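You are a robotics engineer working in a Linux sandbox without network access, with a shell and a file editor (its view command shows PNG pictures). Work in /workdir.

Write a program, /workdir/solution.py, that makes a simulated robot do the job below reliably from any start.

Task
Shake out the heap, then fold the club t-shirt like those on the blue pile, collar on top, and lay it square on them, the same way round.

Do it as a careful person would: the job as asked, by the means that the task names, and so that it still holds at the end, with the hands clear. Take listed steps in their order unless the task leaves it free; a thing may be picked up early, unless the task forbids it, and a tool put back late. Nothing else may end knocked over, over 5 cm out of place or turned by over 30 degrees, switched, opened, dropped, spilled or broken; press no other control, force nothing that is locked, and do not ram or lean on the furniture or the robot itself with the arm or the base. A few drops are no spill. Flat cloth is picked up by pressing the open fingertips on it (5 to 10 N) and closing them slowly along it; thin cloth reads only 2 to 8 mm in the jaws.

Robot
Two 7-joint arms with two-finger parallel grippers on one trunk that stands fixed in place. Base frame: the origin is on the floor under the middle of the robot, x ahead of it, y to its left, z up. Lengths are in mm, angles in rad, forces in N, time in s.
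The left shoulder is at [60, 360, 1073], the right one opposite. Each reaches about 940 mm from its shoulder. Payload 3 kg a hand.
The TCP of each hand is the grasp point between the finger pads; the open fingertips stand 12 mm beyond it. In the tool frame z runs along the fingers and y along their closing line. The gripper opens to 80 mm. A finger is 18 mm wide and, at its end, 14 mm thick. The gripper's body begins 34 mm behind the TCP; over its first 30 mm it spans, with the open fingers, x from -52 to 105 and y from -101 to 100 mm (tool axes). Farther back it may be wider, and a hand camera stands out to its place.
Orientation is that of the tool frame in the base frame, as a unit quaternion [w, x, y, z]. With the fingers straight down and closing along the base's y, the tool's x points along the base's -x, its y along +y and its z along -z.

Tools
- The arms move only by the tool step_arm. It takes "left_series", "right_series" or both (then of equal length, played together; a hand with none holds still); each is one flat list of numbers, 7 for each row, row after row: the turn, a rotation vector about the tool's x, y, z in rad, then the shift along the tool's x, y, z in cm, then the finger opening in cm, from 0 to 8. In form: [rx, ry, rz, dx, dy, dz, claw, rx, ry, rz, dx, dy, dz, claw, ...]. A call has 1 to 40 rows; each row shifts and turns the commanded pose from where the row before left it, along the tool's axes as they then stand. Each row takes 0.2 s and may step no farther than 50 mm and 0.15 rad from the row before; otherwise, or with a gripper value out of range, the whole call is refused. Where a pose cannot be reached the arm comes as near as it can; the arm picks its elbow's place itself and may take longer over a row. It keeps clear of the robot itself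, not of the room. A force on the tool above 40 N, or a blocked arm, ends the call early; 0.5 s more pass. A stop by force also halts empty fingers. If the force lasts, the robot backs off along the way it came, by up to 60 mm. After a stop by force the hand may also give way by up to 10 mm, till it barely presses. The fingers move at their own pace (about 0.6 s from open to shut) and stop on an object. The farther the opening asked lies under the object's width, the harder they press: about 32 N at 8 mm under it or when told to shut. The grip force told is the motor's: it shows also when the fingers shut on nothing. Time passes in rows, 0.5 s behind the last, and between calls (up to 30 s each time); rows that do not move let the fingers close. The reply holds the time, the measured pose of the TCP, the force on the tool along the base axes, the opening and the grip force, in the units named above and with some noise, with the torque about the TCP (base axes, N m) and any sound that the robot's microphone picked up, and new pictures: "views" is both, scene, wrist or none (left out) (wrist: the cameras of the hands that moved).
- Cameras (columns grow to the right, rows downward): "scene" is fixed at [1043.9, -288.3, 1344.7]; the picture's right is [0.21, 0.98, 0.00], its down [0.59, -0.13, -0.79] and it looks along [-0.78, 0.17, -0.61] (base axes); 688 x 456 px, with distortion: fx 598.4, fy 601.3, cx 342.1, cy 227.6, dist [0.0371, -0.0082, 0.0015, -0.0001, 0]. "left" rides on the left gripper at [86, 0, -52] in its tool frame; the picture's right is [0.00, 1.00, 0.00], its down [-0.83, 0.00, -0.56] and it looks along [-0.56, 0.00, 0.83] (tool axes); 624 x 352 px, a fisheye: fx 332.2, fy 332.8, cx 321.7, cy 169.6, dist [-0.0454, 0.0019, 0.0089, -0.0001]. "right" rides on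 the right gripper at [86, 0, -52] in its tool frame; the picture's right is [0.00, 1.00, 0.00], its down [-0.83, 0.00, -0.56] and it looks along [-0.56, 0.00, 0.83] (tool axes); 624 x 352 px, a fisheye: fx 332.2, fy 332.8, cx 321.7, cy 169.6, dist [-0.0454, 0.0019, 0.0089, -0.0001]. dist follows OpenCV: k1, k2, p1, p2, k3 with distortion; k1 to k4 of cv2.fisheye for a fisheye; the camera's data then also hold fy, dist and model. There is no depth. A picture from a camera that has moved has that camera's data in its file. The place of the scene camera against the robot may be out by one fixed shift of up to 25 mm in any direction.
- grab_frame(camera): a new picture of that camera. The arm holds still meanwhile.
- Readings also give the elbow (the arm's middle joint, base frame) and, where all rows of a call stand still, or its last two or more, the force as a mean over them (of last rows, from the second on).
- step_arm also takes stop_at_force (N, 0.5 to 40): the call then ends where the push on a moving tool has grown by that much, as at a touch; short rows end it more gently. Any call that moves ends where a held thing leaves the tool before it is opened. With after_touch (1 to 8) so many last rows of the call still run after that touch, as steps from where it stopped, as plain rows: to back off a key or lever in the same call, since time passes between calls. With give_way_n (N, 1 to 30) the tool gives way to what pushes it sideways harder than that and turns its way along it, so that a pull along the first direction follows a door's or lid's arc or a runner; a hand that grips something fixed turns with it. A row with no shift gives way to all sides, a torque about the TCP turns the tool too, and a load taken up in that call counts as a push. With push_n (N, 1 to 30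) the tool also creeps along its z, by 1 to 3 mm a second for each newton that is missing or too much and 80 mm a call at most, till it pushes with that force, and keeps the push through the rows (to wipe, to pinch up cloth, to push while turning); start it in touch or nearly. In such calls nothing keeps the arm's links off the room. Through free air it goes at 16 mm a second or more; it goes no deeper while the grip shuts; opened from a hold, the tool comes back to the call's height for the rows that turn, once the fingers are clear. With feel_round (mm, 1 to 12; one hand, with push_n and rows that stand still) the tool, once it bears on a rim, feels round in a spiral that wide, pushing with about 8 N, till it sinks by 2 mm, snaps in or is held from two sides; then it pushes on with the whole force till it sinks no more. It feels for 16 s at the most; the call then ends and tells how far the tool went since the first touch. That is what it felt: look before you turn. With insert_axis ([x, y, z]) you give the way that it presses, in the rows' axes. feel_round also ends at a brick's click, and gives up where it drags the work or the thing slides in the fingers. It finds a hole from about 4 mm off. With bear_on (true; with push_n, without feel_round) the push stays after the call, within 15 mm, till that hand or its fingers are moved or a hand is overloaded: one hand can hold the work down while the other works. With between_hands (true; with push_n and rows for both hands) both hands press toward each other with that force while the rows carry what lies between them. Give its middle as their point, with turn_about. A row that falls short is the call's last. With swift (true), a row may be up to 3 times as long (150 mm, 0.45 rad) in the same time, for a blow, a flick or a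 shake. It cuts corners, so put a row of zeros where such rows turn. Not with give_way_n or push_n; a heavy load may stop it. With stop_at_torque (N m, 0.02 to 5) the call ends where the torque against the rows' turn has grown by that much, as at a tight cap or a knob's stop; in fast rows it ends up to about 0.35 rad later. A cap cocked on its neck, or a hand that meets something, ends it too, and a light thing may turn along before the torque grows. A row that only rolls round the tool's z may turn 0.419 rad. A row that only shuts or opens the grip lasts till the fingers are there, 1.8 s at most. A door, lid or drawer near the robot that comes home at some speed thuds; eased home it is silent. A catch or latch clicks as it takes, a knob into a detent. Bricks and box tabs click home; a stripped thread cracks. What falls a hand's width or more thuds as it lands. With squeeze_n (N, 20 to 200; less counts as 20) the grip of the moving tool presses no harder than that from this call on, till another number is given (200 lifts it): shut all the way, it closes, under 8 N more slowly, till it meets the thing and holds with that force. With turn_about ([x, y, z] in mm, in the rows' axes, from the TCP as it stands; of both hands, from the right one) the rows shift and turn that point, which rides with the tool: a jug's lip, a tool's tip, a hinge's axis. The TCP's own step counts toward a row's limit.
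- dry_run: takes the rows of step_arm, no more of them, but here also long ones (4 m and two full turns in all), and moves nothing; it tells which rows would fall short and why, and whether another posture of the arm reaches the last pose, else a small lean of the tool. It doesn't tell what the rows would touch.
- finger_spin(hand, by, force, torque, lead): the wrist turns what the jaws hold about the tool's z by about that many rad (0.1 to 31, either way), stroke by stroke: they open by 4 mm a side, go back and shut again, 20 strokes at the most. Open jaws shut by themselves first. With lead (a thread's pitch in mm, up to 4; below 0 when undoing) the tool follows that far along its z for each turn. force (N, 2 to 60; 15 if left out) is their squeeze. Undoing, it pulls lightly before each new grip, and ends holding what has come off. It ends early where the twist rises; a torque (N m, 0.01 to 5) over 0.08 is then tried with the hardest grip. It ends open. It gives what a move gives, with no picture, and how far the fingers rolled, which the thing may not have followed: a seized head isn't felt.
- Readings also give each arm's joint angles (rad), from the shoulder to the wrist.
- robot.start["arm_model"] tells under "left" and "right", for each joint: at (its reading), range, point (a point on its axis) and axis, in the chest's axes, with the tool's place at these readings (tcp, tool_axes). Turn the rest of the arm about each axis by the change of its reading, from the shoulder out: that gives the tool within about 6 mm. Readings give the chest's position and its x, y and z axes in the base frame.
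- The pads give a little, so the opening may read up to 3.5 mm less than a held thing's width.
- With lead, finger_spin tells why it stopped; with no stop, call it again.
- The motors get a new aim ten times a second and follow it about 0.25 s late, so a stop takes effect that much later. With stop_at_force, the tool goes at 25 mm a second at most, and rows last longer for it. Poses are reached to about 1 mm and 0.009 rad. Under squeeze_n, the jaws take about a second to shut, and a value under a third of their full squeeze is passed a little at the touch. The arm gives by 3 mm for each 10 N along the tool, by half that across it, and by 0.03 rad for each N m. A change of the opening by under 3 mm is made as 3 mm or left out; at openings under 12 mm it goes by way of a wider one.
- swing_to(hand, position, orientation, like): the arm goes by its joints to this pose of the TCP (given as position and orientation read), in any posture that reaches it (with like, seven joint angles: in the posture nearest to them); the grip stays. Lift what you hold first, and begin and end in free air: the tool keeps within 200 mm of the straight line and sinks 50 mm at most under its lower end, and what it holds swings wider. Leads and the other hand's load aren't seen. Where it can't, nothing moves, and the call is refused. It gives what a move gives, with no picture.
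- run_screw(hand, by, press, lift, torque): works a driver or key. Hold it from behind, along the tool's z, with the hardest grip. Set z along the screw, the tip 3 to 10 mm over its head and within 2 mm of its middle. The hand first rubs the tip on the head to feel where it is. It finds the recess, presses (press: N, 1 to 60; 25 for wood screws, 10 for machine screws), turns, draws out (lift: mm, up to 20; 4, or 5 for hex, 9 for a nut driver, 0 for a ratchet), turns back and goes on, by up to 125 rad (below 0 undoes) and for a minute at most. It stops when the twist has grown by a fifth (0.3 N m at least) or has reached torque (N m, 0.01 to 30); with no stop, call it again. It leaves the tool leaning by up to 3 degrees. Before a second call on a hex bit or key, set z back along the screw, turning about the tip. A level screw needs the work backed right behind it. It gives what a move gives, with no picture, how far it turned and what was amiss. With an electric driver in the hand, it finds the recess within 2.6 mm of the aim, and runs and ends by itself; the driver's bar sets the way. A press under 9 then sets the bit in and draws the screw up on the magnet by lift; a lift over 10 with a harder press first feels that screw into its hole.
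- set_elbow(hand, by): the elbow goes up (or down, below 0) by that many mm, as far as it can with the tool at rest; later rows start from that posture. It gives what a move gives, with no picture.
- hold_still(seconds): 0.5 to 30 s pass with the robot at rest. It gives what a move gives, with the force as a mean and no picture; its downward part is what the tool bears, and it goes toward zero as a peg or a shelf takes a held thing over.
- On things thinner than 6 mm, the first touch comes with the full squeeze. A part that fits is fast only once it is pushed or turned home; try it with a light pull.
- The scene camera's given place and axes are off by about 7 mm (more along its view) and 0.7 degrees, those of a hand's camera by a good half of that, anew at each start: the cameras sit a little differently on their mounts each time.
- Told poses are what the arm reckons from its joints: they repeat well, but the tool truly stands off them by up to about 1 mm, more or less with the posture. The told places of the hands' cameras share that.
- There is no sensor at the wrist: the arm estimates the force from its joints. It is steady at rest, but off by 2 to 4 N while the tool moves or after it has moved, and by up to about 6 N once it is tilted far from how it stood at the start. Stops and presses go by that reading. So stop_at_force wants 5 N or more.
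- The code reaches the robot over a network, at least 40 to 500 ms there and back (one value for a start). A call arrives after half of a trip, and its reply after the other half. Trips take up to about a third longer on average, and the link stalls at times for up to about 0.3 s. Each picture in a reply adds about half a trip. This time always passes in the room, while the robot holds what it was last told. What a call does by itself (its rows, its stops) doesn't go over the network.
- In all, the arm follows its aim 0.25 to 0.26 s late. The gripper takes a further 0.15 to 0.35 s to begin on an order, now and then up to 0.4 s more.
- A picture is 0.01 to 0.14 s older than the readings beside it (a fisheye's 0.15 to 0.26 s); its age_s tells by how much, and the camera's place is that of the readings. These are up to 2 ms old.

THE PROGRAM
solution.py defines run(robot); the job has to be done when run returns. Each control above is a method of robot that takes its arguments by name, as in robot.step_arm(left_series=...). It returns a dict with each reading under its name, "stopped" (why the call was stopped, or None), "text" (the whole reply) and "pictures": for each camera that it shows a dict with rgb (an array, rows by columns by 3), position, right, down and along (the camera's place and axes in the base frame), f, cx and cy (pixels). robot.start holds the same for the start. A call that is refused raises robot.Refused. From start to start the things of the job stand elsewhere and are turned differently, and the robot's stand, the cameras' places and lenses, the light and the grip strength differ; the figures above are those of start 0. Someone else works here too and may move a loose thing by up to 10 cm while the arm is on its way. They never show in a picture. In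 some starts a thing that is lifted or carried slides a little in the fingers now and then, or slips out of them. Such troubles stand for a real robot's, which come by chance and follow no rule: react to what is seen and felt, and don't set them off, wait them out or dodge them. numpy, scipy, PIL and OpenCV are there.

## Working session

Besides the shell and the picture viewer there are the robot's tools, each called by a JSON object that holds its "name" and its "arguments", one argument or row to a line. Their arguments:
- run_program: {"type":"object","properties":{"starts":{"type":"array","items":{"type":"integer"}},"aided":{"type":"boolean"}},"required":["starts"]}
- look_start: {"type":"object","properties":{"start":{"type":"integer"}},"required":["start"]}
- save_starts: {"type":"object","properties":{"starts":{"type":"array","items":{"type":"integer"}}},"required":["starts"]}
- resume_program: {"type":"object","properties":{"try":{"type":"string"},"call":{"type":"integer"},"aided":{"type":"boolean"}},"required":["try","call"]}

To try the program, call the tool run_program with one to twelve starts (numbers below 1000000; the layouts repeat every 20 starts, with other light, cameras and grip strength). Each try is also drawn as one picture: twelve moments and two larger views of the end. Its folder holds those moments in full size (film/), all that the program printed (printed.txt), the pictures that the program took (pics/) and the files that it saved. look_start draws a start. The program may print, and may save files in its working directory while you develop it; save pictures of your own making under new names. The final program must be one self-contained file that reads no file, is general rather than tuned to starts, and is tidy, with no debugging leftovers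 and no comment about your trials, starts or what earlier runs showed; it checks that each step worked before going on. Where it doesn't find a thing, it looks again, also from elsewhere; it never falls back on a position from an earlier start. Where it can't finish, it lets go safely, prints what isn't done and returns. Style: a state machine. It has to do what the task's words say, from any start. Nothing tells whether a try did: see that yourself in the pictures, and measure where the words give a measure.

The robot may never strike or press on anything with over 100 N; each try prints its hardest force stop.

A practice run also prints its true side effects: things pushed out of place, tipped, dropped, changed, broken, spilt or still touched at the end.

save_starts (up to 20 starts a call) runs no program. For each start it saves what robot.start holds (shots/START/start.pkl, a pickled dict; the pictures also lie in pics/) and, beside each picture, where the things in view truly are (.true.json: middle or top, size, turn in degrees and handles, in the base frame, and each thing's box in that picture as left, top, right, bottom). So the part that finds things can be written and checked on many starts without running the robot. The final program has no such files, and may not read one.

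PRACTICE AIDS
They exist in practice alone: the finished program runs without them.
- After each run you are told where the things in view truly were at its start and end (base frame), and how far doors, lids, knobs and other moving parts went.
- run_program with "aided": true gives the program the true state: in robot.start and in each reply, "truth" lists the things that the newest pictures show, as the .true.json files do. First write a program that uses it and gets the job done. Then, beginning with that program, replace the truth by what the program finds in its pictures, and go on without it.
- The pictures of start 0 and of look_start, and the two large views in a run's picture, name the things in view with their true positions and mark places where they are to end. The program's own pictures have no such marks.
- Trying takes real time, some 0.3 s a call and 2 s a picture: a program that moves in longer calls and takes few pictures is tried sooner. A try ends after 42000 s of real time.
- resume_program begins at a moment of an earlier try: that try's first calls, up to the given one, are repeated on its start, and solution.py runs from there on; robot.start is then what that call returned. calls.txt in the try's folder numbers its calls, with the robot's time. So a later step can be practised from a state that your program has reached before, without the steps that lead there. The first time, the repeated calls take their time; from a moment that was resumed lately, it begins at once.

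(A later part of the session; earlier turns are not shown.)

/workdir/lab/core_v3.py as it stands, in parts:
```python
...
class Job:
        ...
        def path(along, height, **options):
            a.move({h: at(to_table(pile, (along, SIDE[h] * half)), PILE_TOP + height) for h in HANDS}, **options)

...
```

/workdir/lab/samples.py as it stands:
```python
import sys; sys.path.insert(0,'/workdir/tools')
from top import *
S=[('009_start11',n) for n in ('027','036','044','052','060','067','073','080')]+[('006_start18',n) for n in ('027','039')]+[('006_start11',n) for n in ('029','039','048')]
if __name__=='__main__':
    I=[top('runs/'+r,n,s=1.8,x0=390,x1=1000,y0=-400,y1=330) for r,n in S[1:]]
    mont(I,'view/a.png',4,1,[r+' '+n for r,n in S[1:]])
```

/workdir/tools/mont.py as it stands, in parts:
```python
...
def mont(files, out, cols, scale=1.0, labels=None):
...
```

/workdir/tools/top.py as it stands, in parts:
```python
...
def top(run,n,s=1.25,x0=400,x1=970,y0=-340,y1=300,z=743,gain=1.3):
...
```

View /workdir/runs/010_start0/film.png

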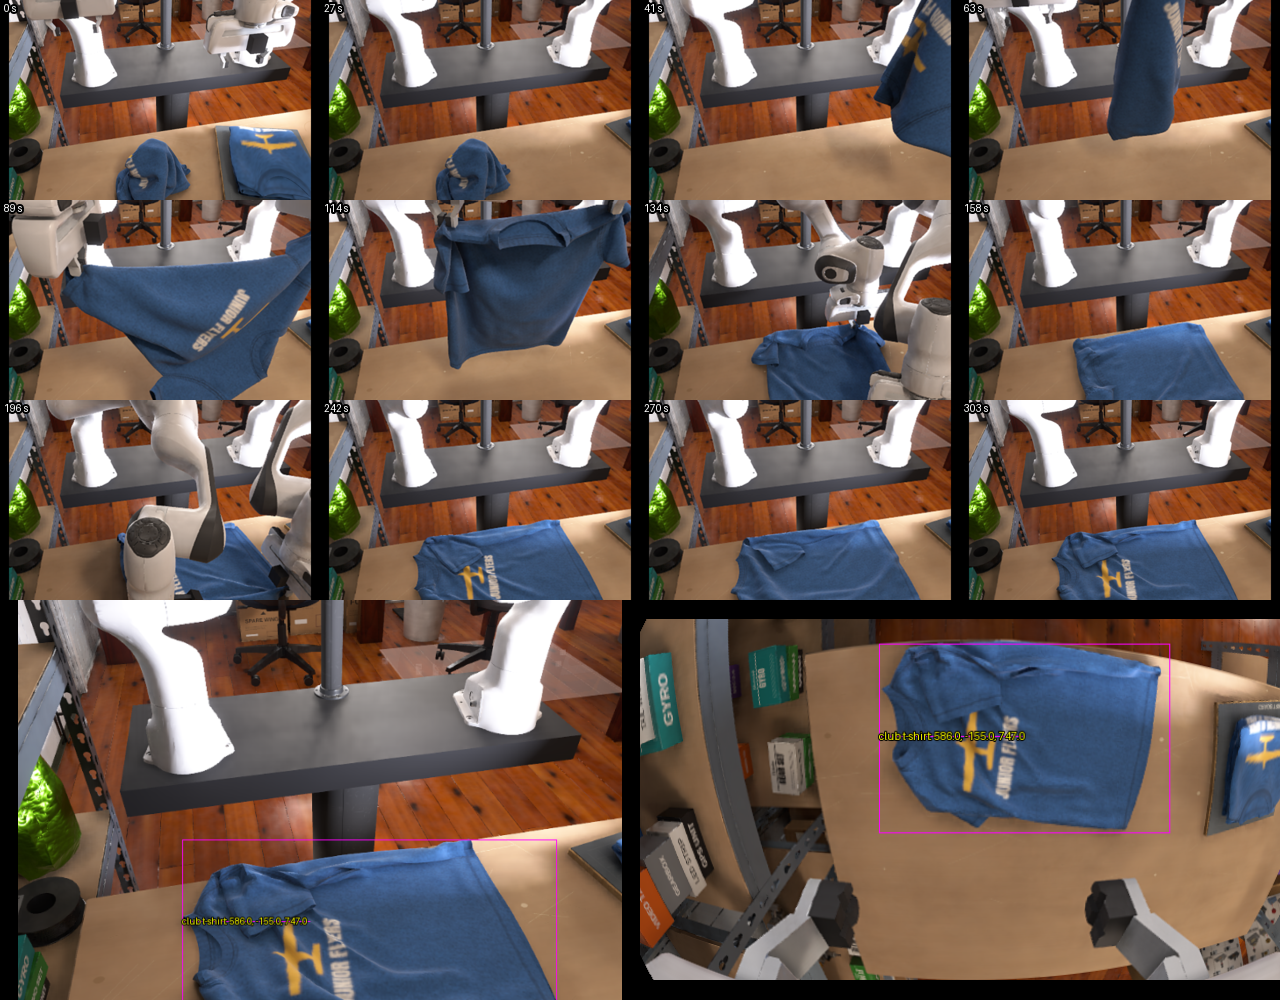

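```bash
cd /workdir; python3 lab/samples.py; cat tools/top.py | cut -c1-250
```

```text
import sys; sys.path.insert(0,'/workdir/tools')
from geo import *; from mont import mont; import os
def top(run,n,s=1.25,x0=400,x1=970,y0=-340,y1=300,z=743,gain=1.3):
    C=[load(f'{run}/pics/{n}_{h}.png') for h in('left','right') if os.path.exists(f'{run}/pics/{n}_{h}.png')]
    X,Y=np.meshgrid(np.arange(x1,x0,-s),np.arange(y1,y0,-s),indexing='ij'); acc=0; W=1e-9
    for c in C:
        uv=project(c,np.stack([X,Y,np.full_like(X,z)],-1)); u,v=uv[...,0],uv[...,1]; a=np.abs(u-c['cx'])
        w=((u>1)&(u<622)&(v>1)&(v<350))*np.where((v>228)&(a>80)&(a<160+.9*(v-228)),1e-4,1)*np.exp(-a/25)*1e6
        acc=acc+ortho(c,z,x0,x1,y0,y1,s)*w[...,None]; W=W+w
    return grid(np.clip(acc/W[...,None]*gain,0,255).astype(np.uint8),x1,y1,s)
```

View /workdir/view/a.png

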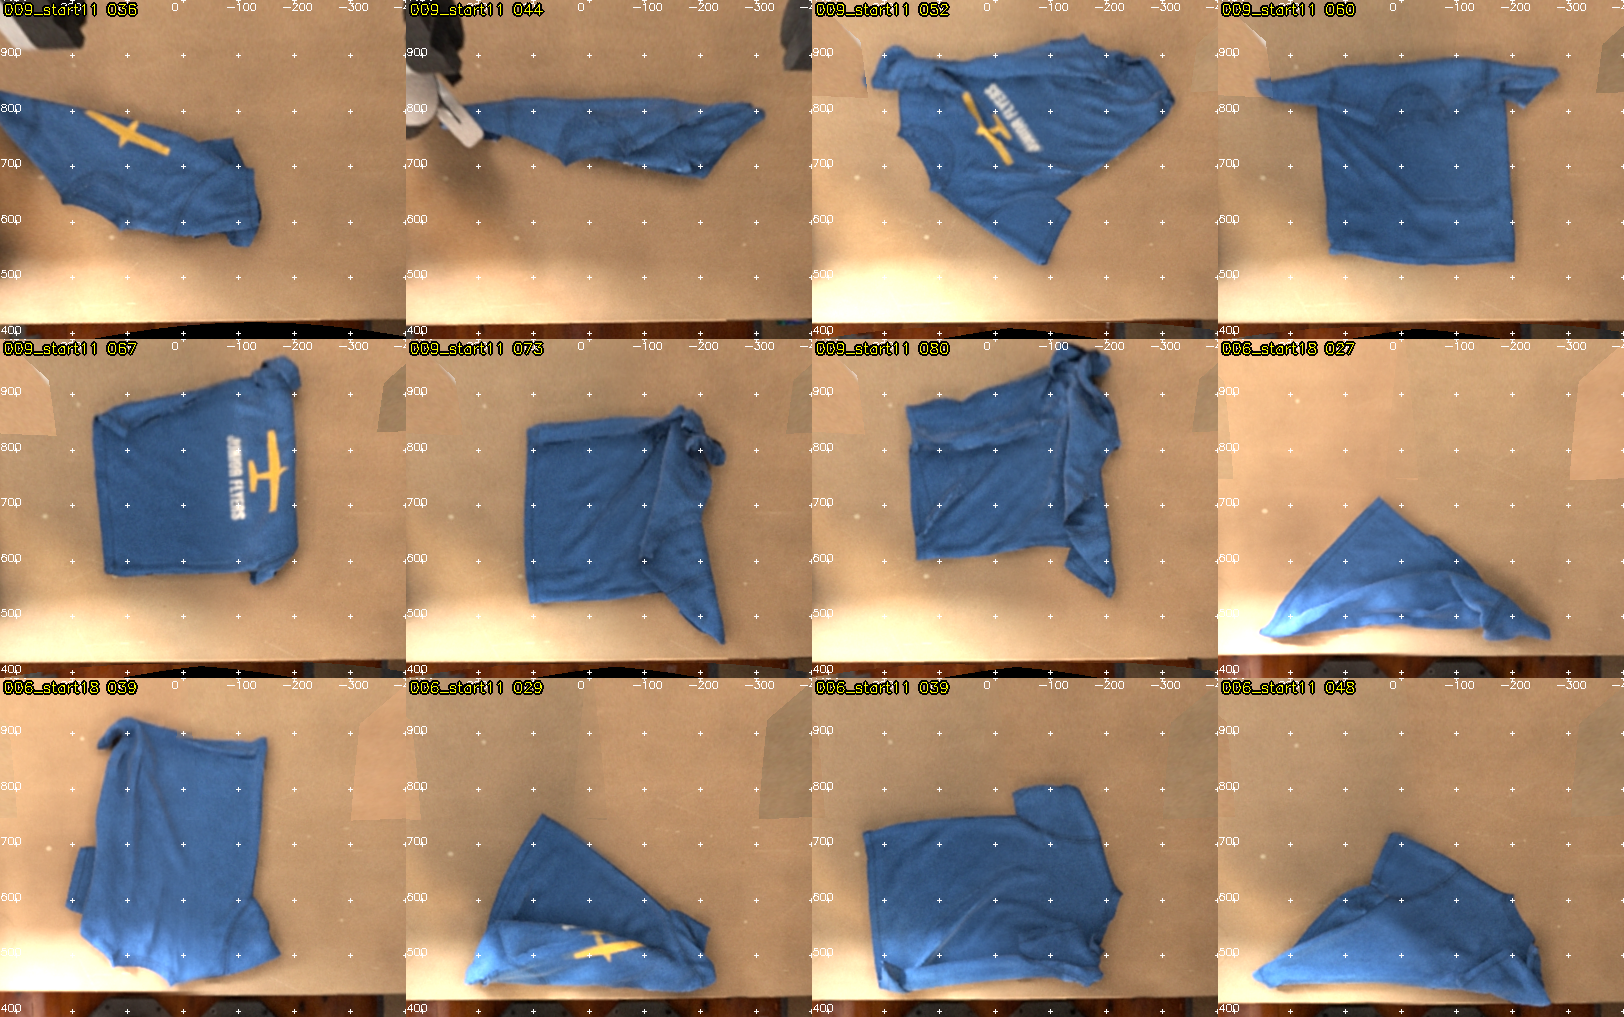

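```bash
cd /workdir; cat > /tmp/z.py <<'EOF'
import sys; sys.path.insert(0,'/workdir/tools')
from top import *
S=[('010_start0',n) for n in ('033','066','072','079','086')]+[('010_start11','041')]
I=[]
for r,n in S:
    im=top('runs/'+r,n,s=.9,x0=420,x1=880,y0=-400,y1=160,gain=1.7); I.append(im)
mont(I,'view/a.png',3,1,[r+' '+n for r,n in S])
EOF
python3 /tmp/z.py
```

```text
(no output)
```

View /workdir/view/a.png

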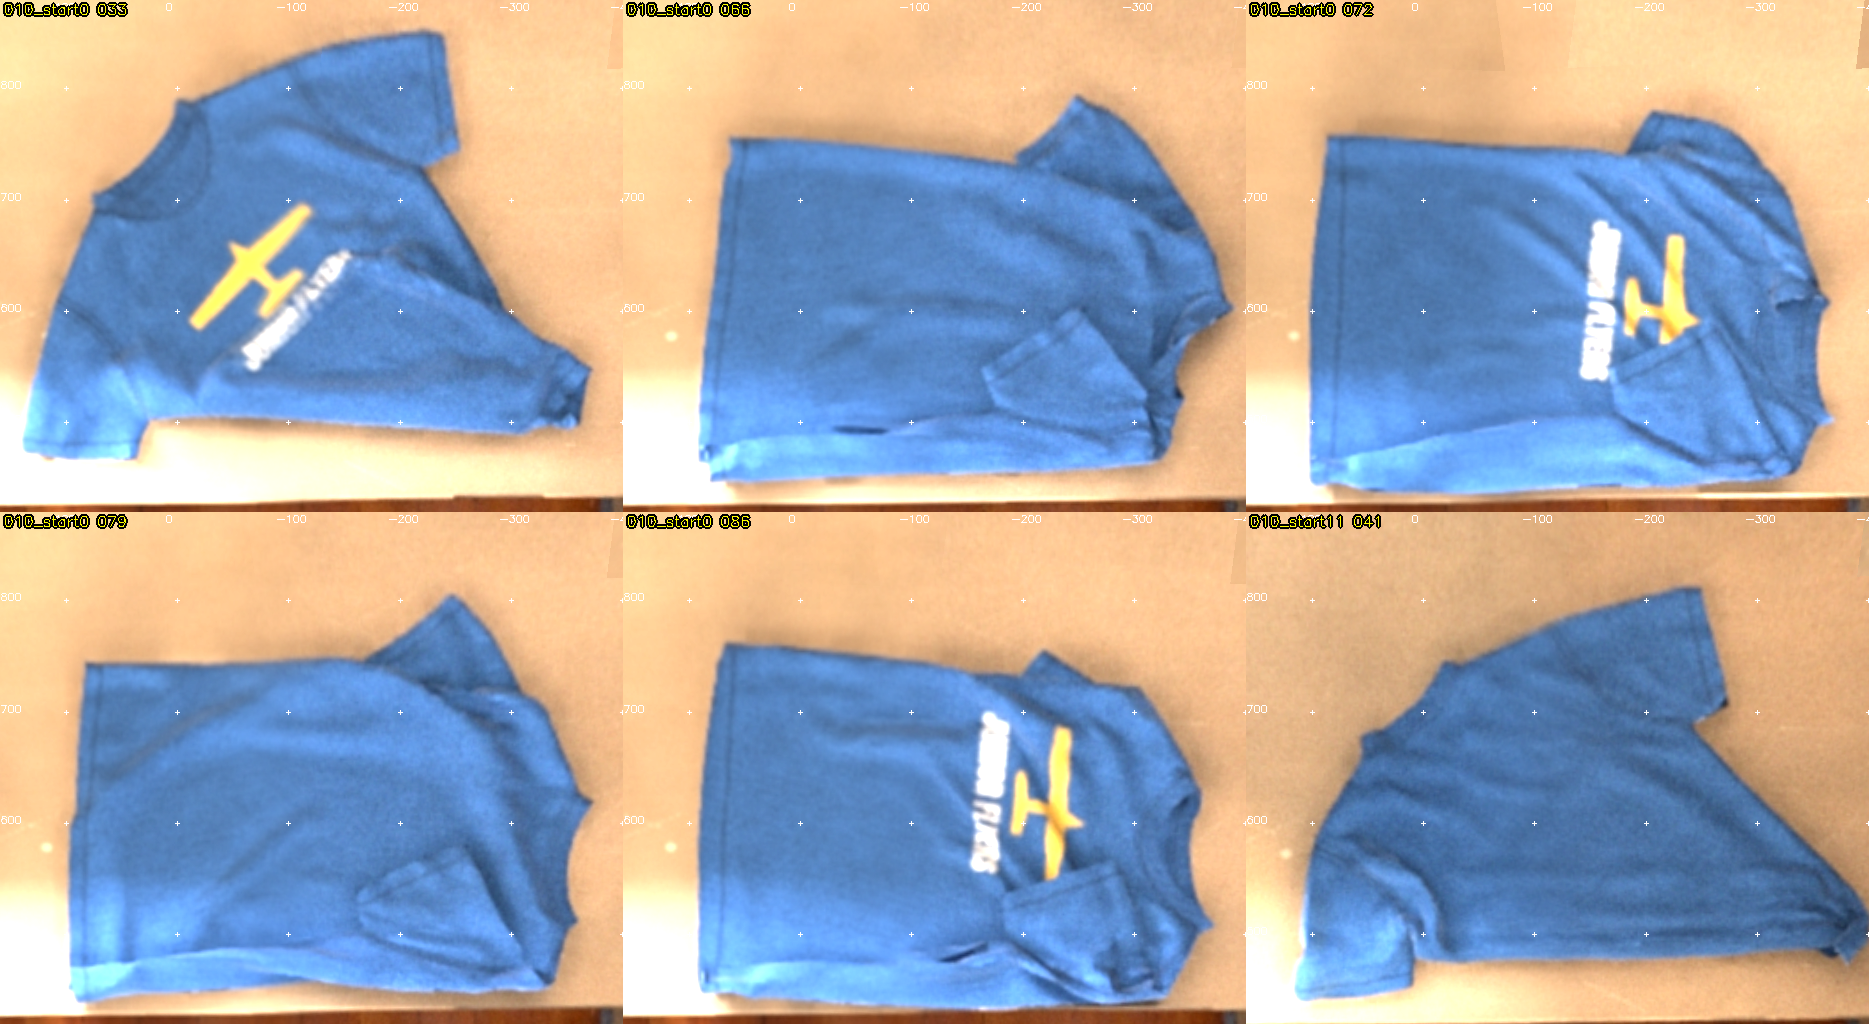

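```bash
cd /workdir; cp core.py lab/core_v6.py
sed -n 1,60p sim/cloth.py | cut -c1-240; cat sim/run.py
```

```text
import numpy as np, cv2
from scipy.spatial import Delaunay
from jit import Arena
ORG=np.array([600.,0,740])
# half pattern (x across, y from the hem up), mm
PAT=dict(hem=(180,0),pit=(180,282),cuff=(209,250),tip=(268,350),sh=(152,422),neck=(54,465),fd=55,bd=18)
def pattern(h,P=PAT):
    def line(a,b,first=False):
        a,b=np.array(a,float),np.array(b,float); n=max(1,round(np.linalg.norm(b-a)/h)); return [a+(b-a)*k/n for k in range(0 if first else 1,n+1)]
    side=line(P['hem'],P['pit'],True)+line(P['pit'],P['cuff']); cuff=line(P['cuff'],P['tip'])[:-1]; top=line(P['tip'],P['sh'],True)+line(P['sh'],P['neck'])
    m=lambda L:[p*[-1,1] for p in L[::-1]]
    UV=[];PAN=[];TRI=[];TP=[];seam={}
    for pan,depth in((1,P['fd']),(-1,P['bd'])):
        t=np.linspace(0,np.pi,400); c=np.c_[P['neck'][0]*np.cos(t),P['neck'][1]-depth*np.sin(t)]; s=np.r_[0,np.cumsum(np.linalg.norm(np.diff(c,axis=0),axis=1))]
        n=round(s[-1]/h); neck=[c[np.searchsorted(s,s[-1]*k/n)] for k in range(1,n)]
        hem=line((-P['hem'][0],0),P['hem'])[:-1]
        parts=[(side,1),(cuff,0),(top,1),(neck,0),(m(top),1),(m(cuff),0),(m(side),1),(hem,0)]
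        B=np.array([p for L,_ in parts for p in L]); S=[f for L,f in parts for _ in L]; poly=B.astype(np.float32)
        G=np.array([((i+.5*(j%2))*h,j*h*.866) for j in range(60) for i in range(-40,41)])
        G=G[[cv2.pointPolygonTest(poly,(float(a),float(b)),True)>.55*h for a,b in G]]
        Q=np.r_[B,G]
        for it in range(12):
            T=Delaunay(Q).simplices; T=T[[cv2.pointPolygonTest(poly,tuple(map(float,Q[t].mean(0))),True)>.1*h for t in T]]
            if it<11:
                acc=np.zeros_like(Q); cnt=np.zeros(len(Q))
                for a,b in((0,1),(1,2),(2,0),(1,0),(2,1),(0,2)): np.add.at(acc,T[:,a],Q[T[:,b]]); np.add.at(cnt,T[:,a],1)
                Q[len(B):]=(acc/np.maximum(cnt,1)[:,None])[len(B):]
        ids=[]
        for k,p in enumerate(Q):
            key=tuple(np.round(p,2)) if k<len(B) and S[k] else None
            if key in seam: ids.append(seam[key]); continue
            if key: seam[key]=len(UV)
            ids.append(len(UV)); UV.append(p); PAN.append(0 if key else pan)
        T=np.array(ids)[T]; TRI+=list(T if pan>0 else T[:,::-1]); TP+=[pan]*len(T)
    UV,PAN,TRI,TP=map(np.array,(UV,PAN,TRI,TP)); keep=(PAN[TRI]!=0).any(1)|(TP>0)
    return UV,PAN,TRI[keep],TP[keep]
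def integrate():
    for i in range(NV):
        p=X[i]; XP[i]=p
        if W[i]>0.0: X[i]=p+(V[i]*DAMP+F[i]*DT)*DT
        else: X[i]=p+KV[i]
def bend():
    for i in range(NV): F[i]=vec(0.0,0.0,-9810.0)
    for h in range(NH):
        k=h*4; i1=H[k]; i2=H[k+1]; i3=H[k+2]; i4=H[k+3]
        x3=X[i3]; x4=X[i4]; e=x4-x3; a3=X[i1]-x3; a4=a3-e; b3=X[i2]-x3; b4=b3-e
        n1=cross(a3,a4); n2=cross(b4,b3); q1=1.0/max(sq(n1),NMIN); q2=1.0/max(sq(n2),NMIN); l=sqrt(sq(e)+1.0); s=sqrt(q1*q2)
        th=sqrt(max(2.0-2.0*dot(n1,n2)/sqrt((sq(n1)+0.01)*(sq(n2)+0.01)),0.0))
        sn=dot(cross(n1,n2),e)*s/l
        if th<0.3: th=sn
        elif sn<0.0: th=-th
        n1=n1*q1; n2=n2*q2; u1=n1*l; u2=n2*l; u3=(dot(a4,e)*n1+dot(b4,e)*n2)/l; u4=-(u1+u2+u3)
        rate=dot(u1,V[i1])+dot(u2,V[i2])+dot(u3,V[i3])+dot(u4,V[i4])
        f=HK[h]*th-BDAMP*rate/(sq(u1)+sq(u2)+sq(u3)+sq(u4)+0.001)
        F[i1]+=f*u1; F[i2]+=f*u2; F[i3]+=f*u3; F[i4]+=f*u4
        if AIR>0.0:
            n1=n1/sqrt(sq(n1)+1e-12); f=dot(n1,V[i1]); F[i1]-=n1*f*abs(f)*AIR; f=dot(n1,V[i2]); F[i2]-=n1*f*abs(f)*AIR
def stretch():
    for k in range(NE):
        i=E[k+k]; j=E[k+k+1]; a=X[i]; b=X[j]; d=b-a; l=sqrt(sq(d)+1e-6); c=l-EL[k]; wi=W[i]; wj=W[j]
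import sys,time,importlib.util; sys.path.insert(0,'/workdir/sim')
from fake import *
def load(path):
    sp=importlib.util.spec_from_file_location('sol',path); m=importlib.util.module_from_spec(sp); sp.loader.exec_module(m); return m
CL=dict(h=16.,c=12.,seam=.7,comp=.15,mu=.4)
if __name__=='__main__':
    st=int(sys.argv[2]); seed=int(sys.argv[3]) if len(sys.argv)>3 else st; out=f'/workdir/fruns/{st}_{seed}'; os.system(f'rm -rf {out}')
    CL['c']=(10.,12.,14.)[seed%3]; CL['h']=17.; r=Fake(st,seed,out,**CL); r.heap(seed); t=time.time()
    try: load(sys.argv[1]).run(r)
    finally: print('real',round(time.time()-t),r.score()); r.save_film(out+'/film.png'); pickle.dump((r.snap,r.film),open(out+'/snap.pkl','wb'))
```

```bash
cd /workdir && ls && wc -l core.py tools/tail.py
```

```text
batch
core.py
dev.py
f1.txt
f2.txt
fruns
lab
meter.txt
pics
runs
shots
sim
solution.py
start0
tools
view
 1058 core.py
   36 tools/tail.py
 1094 total
```

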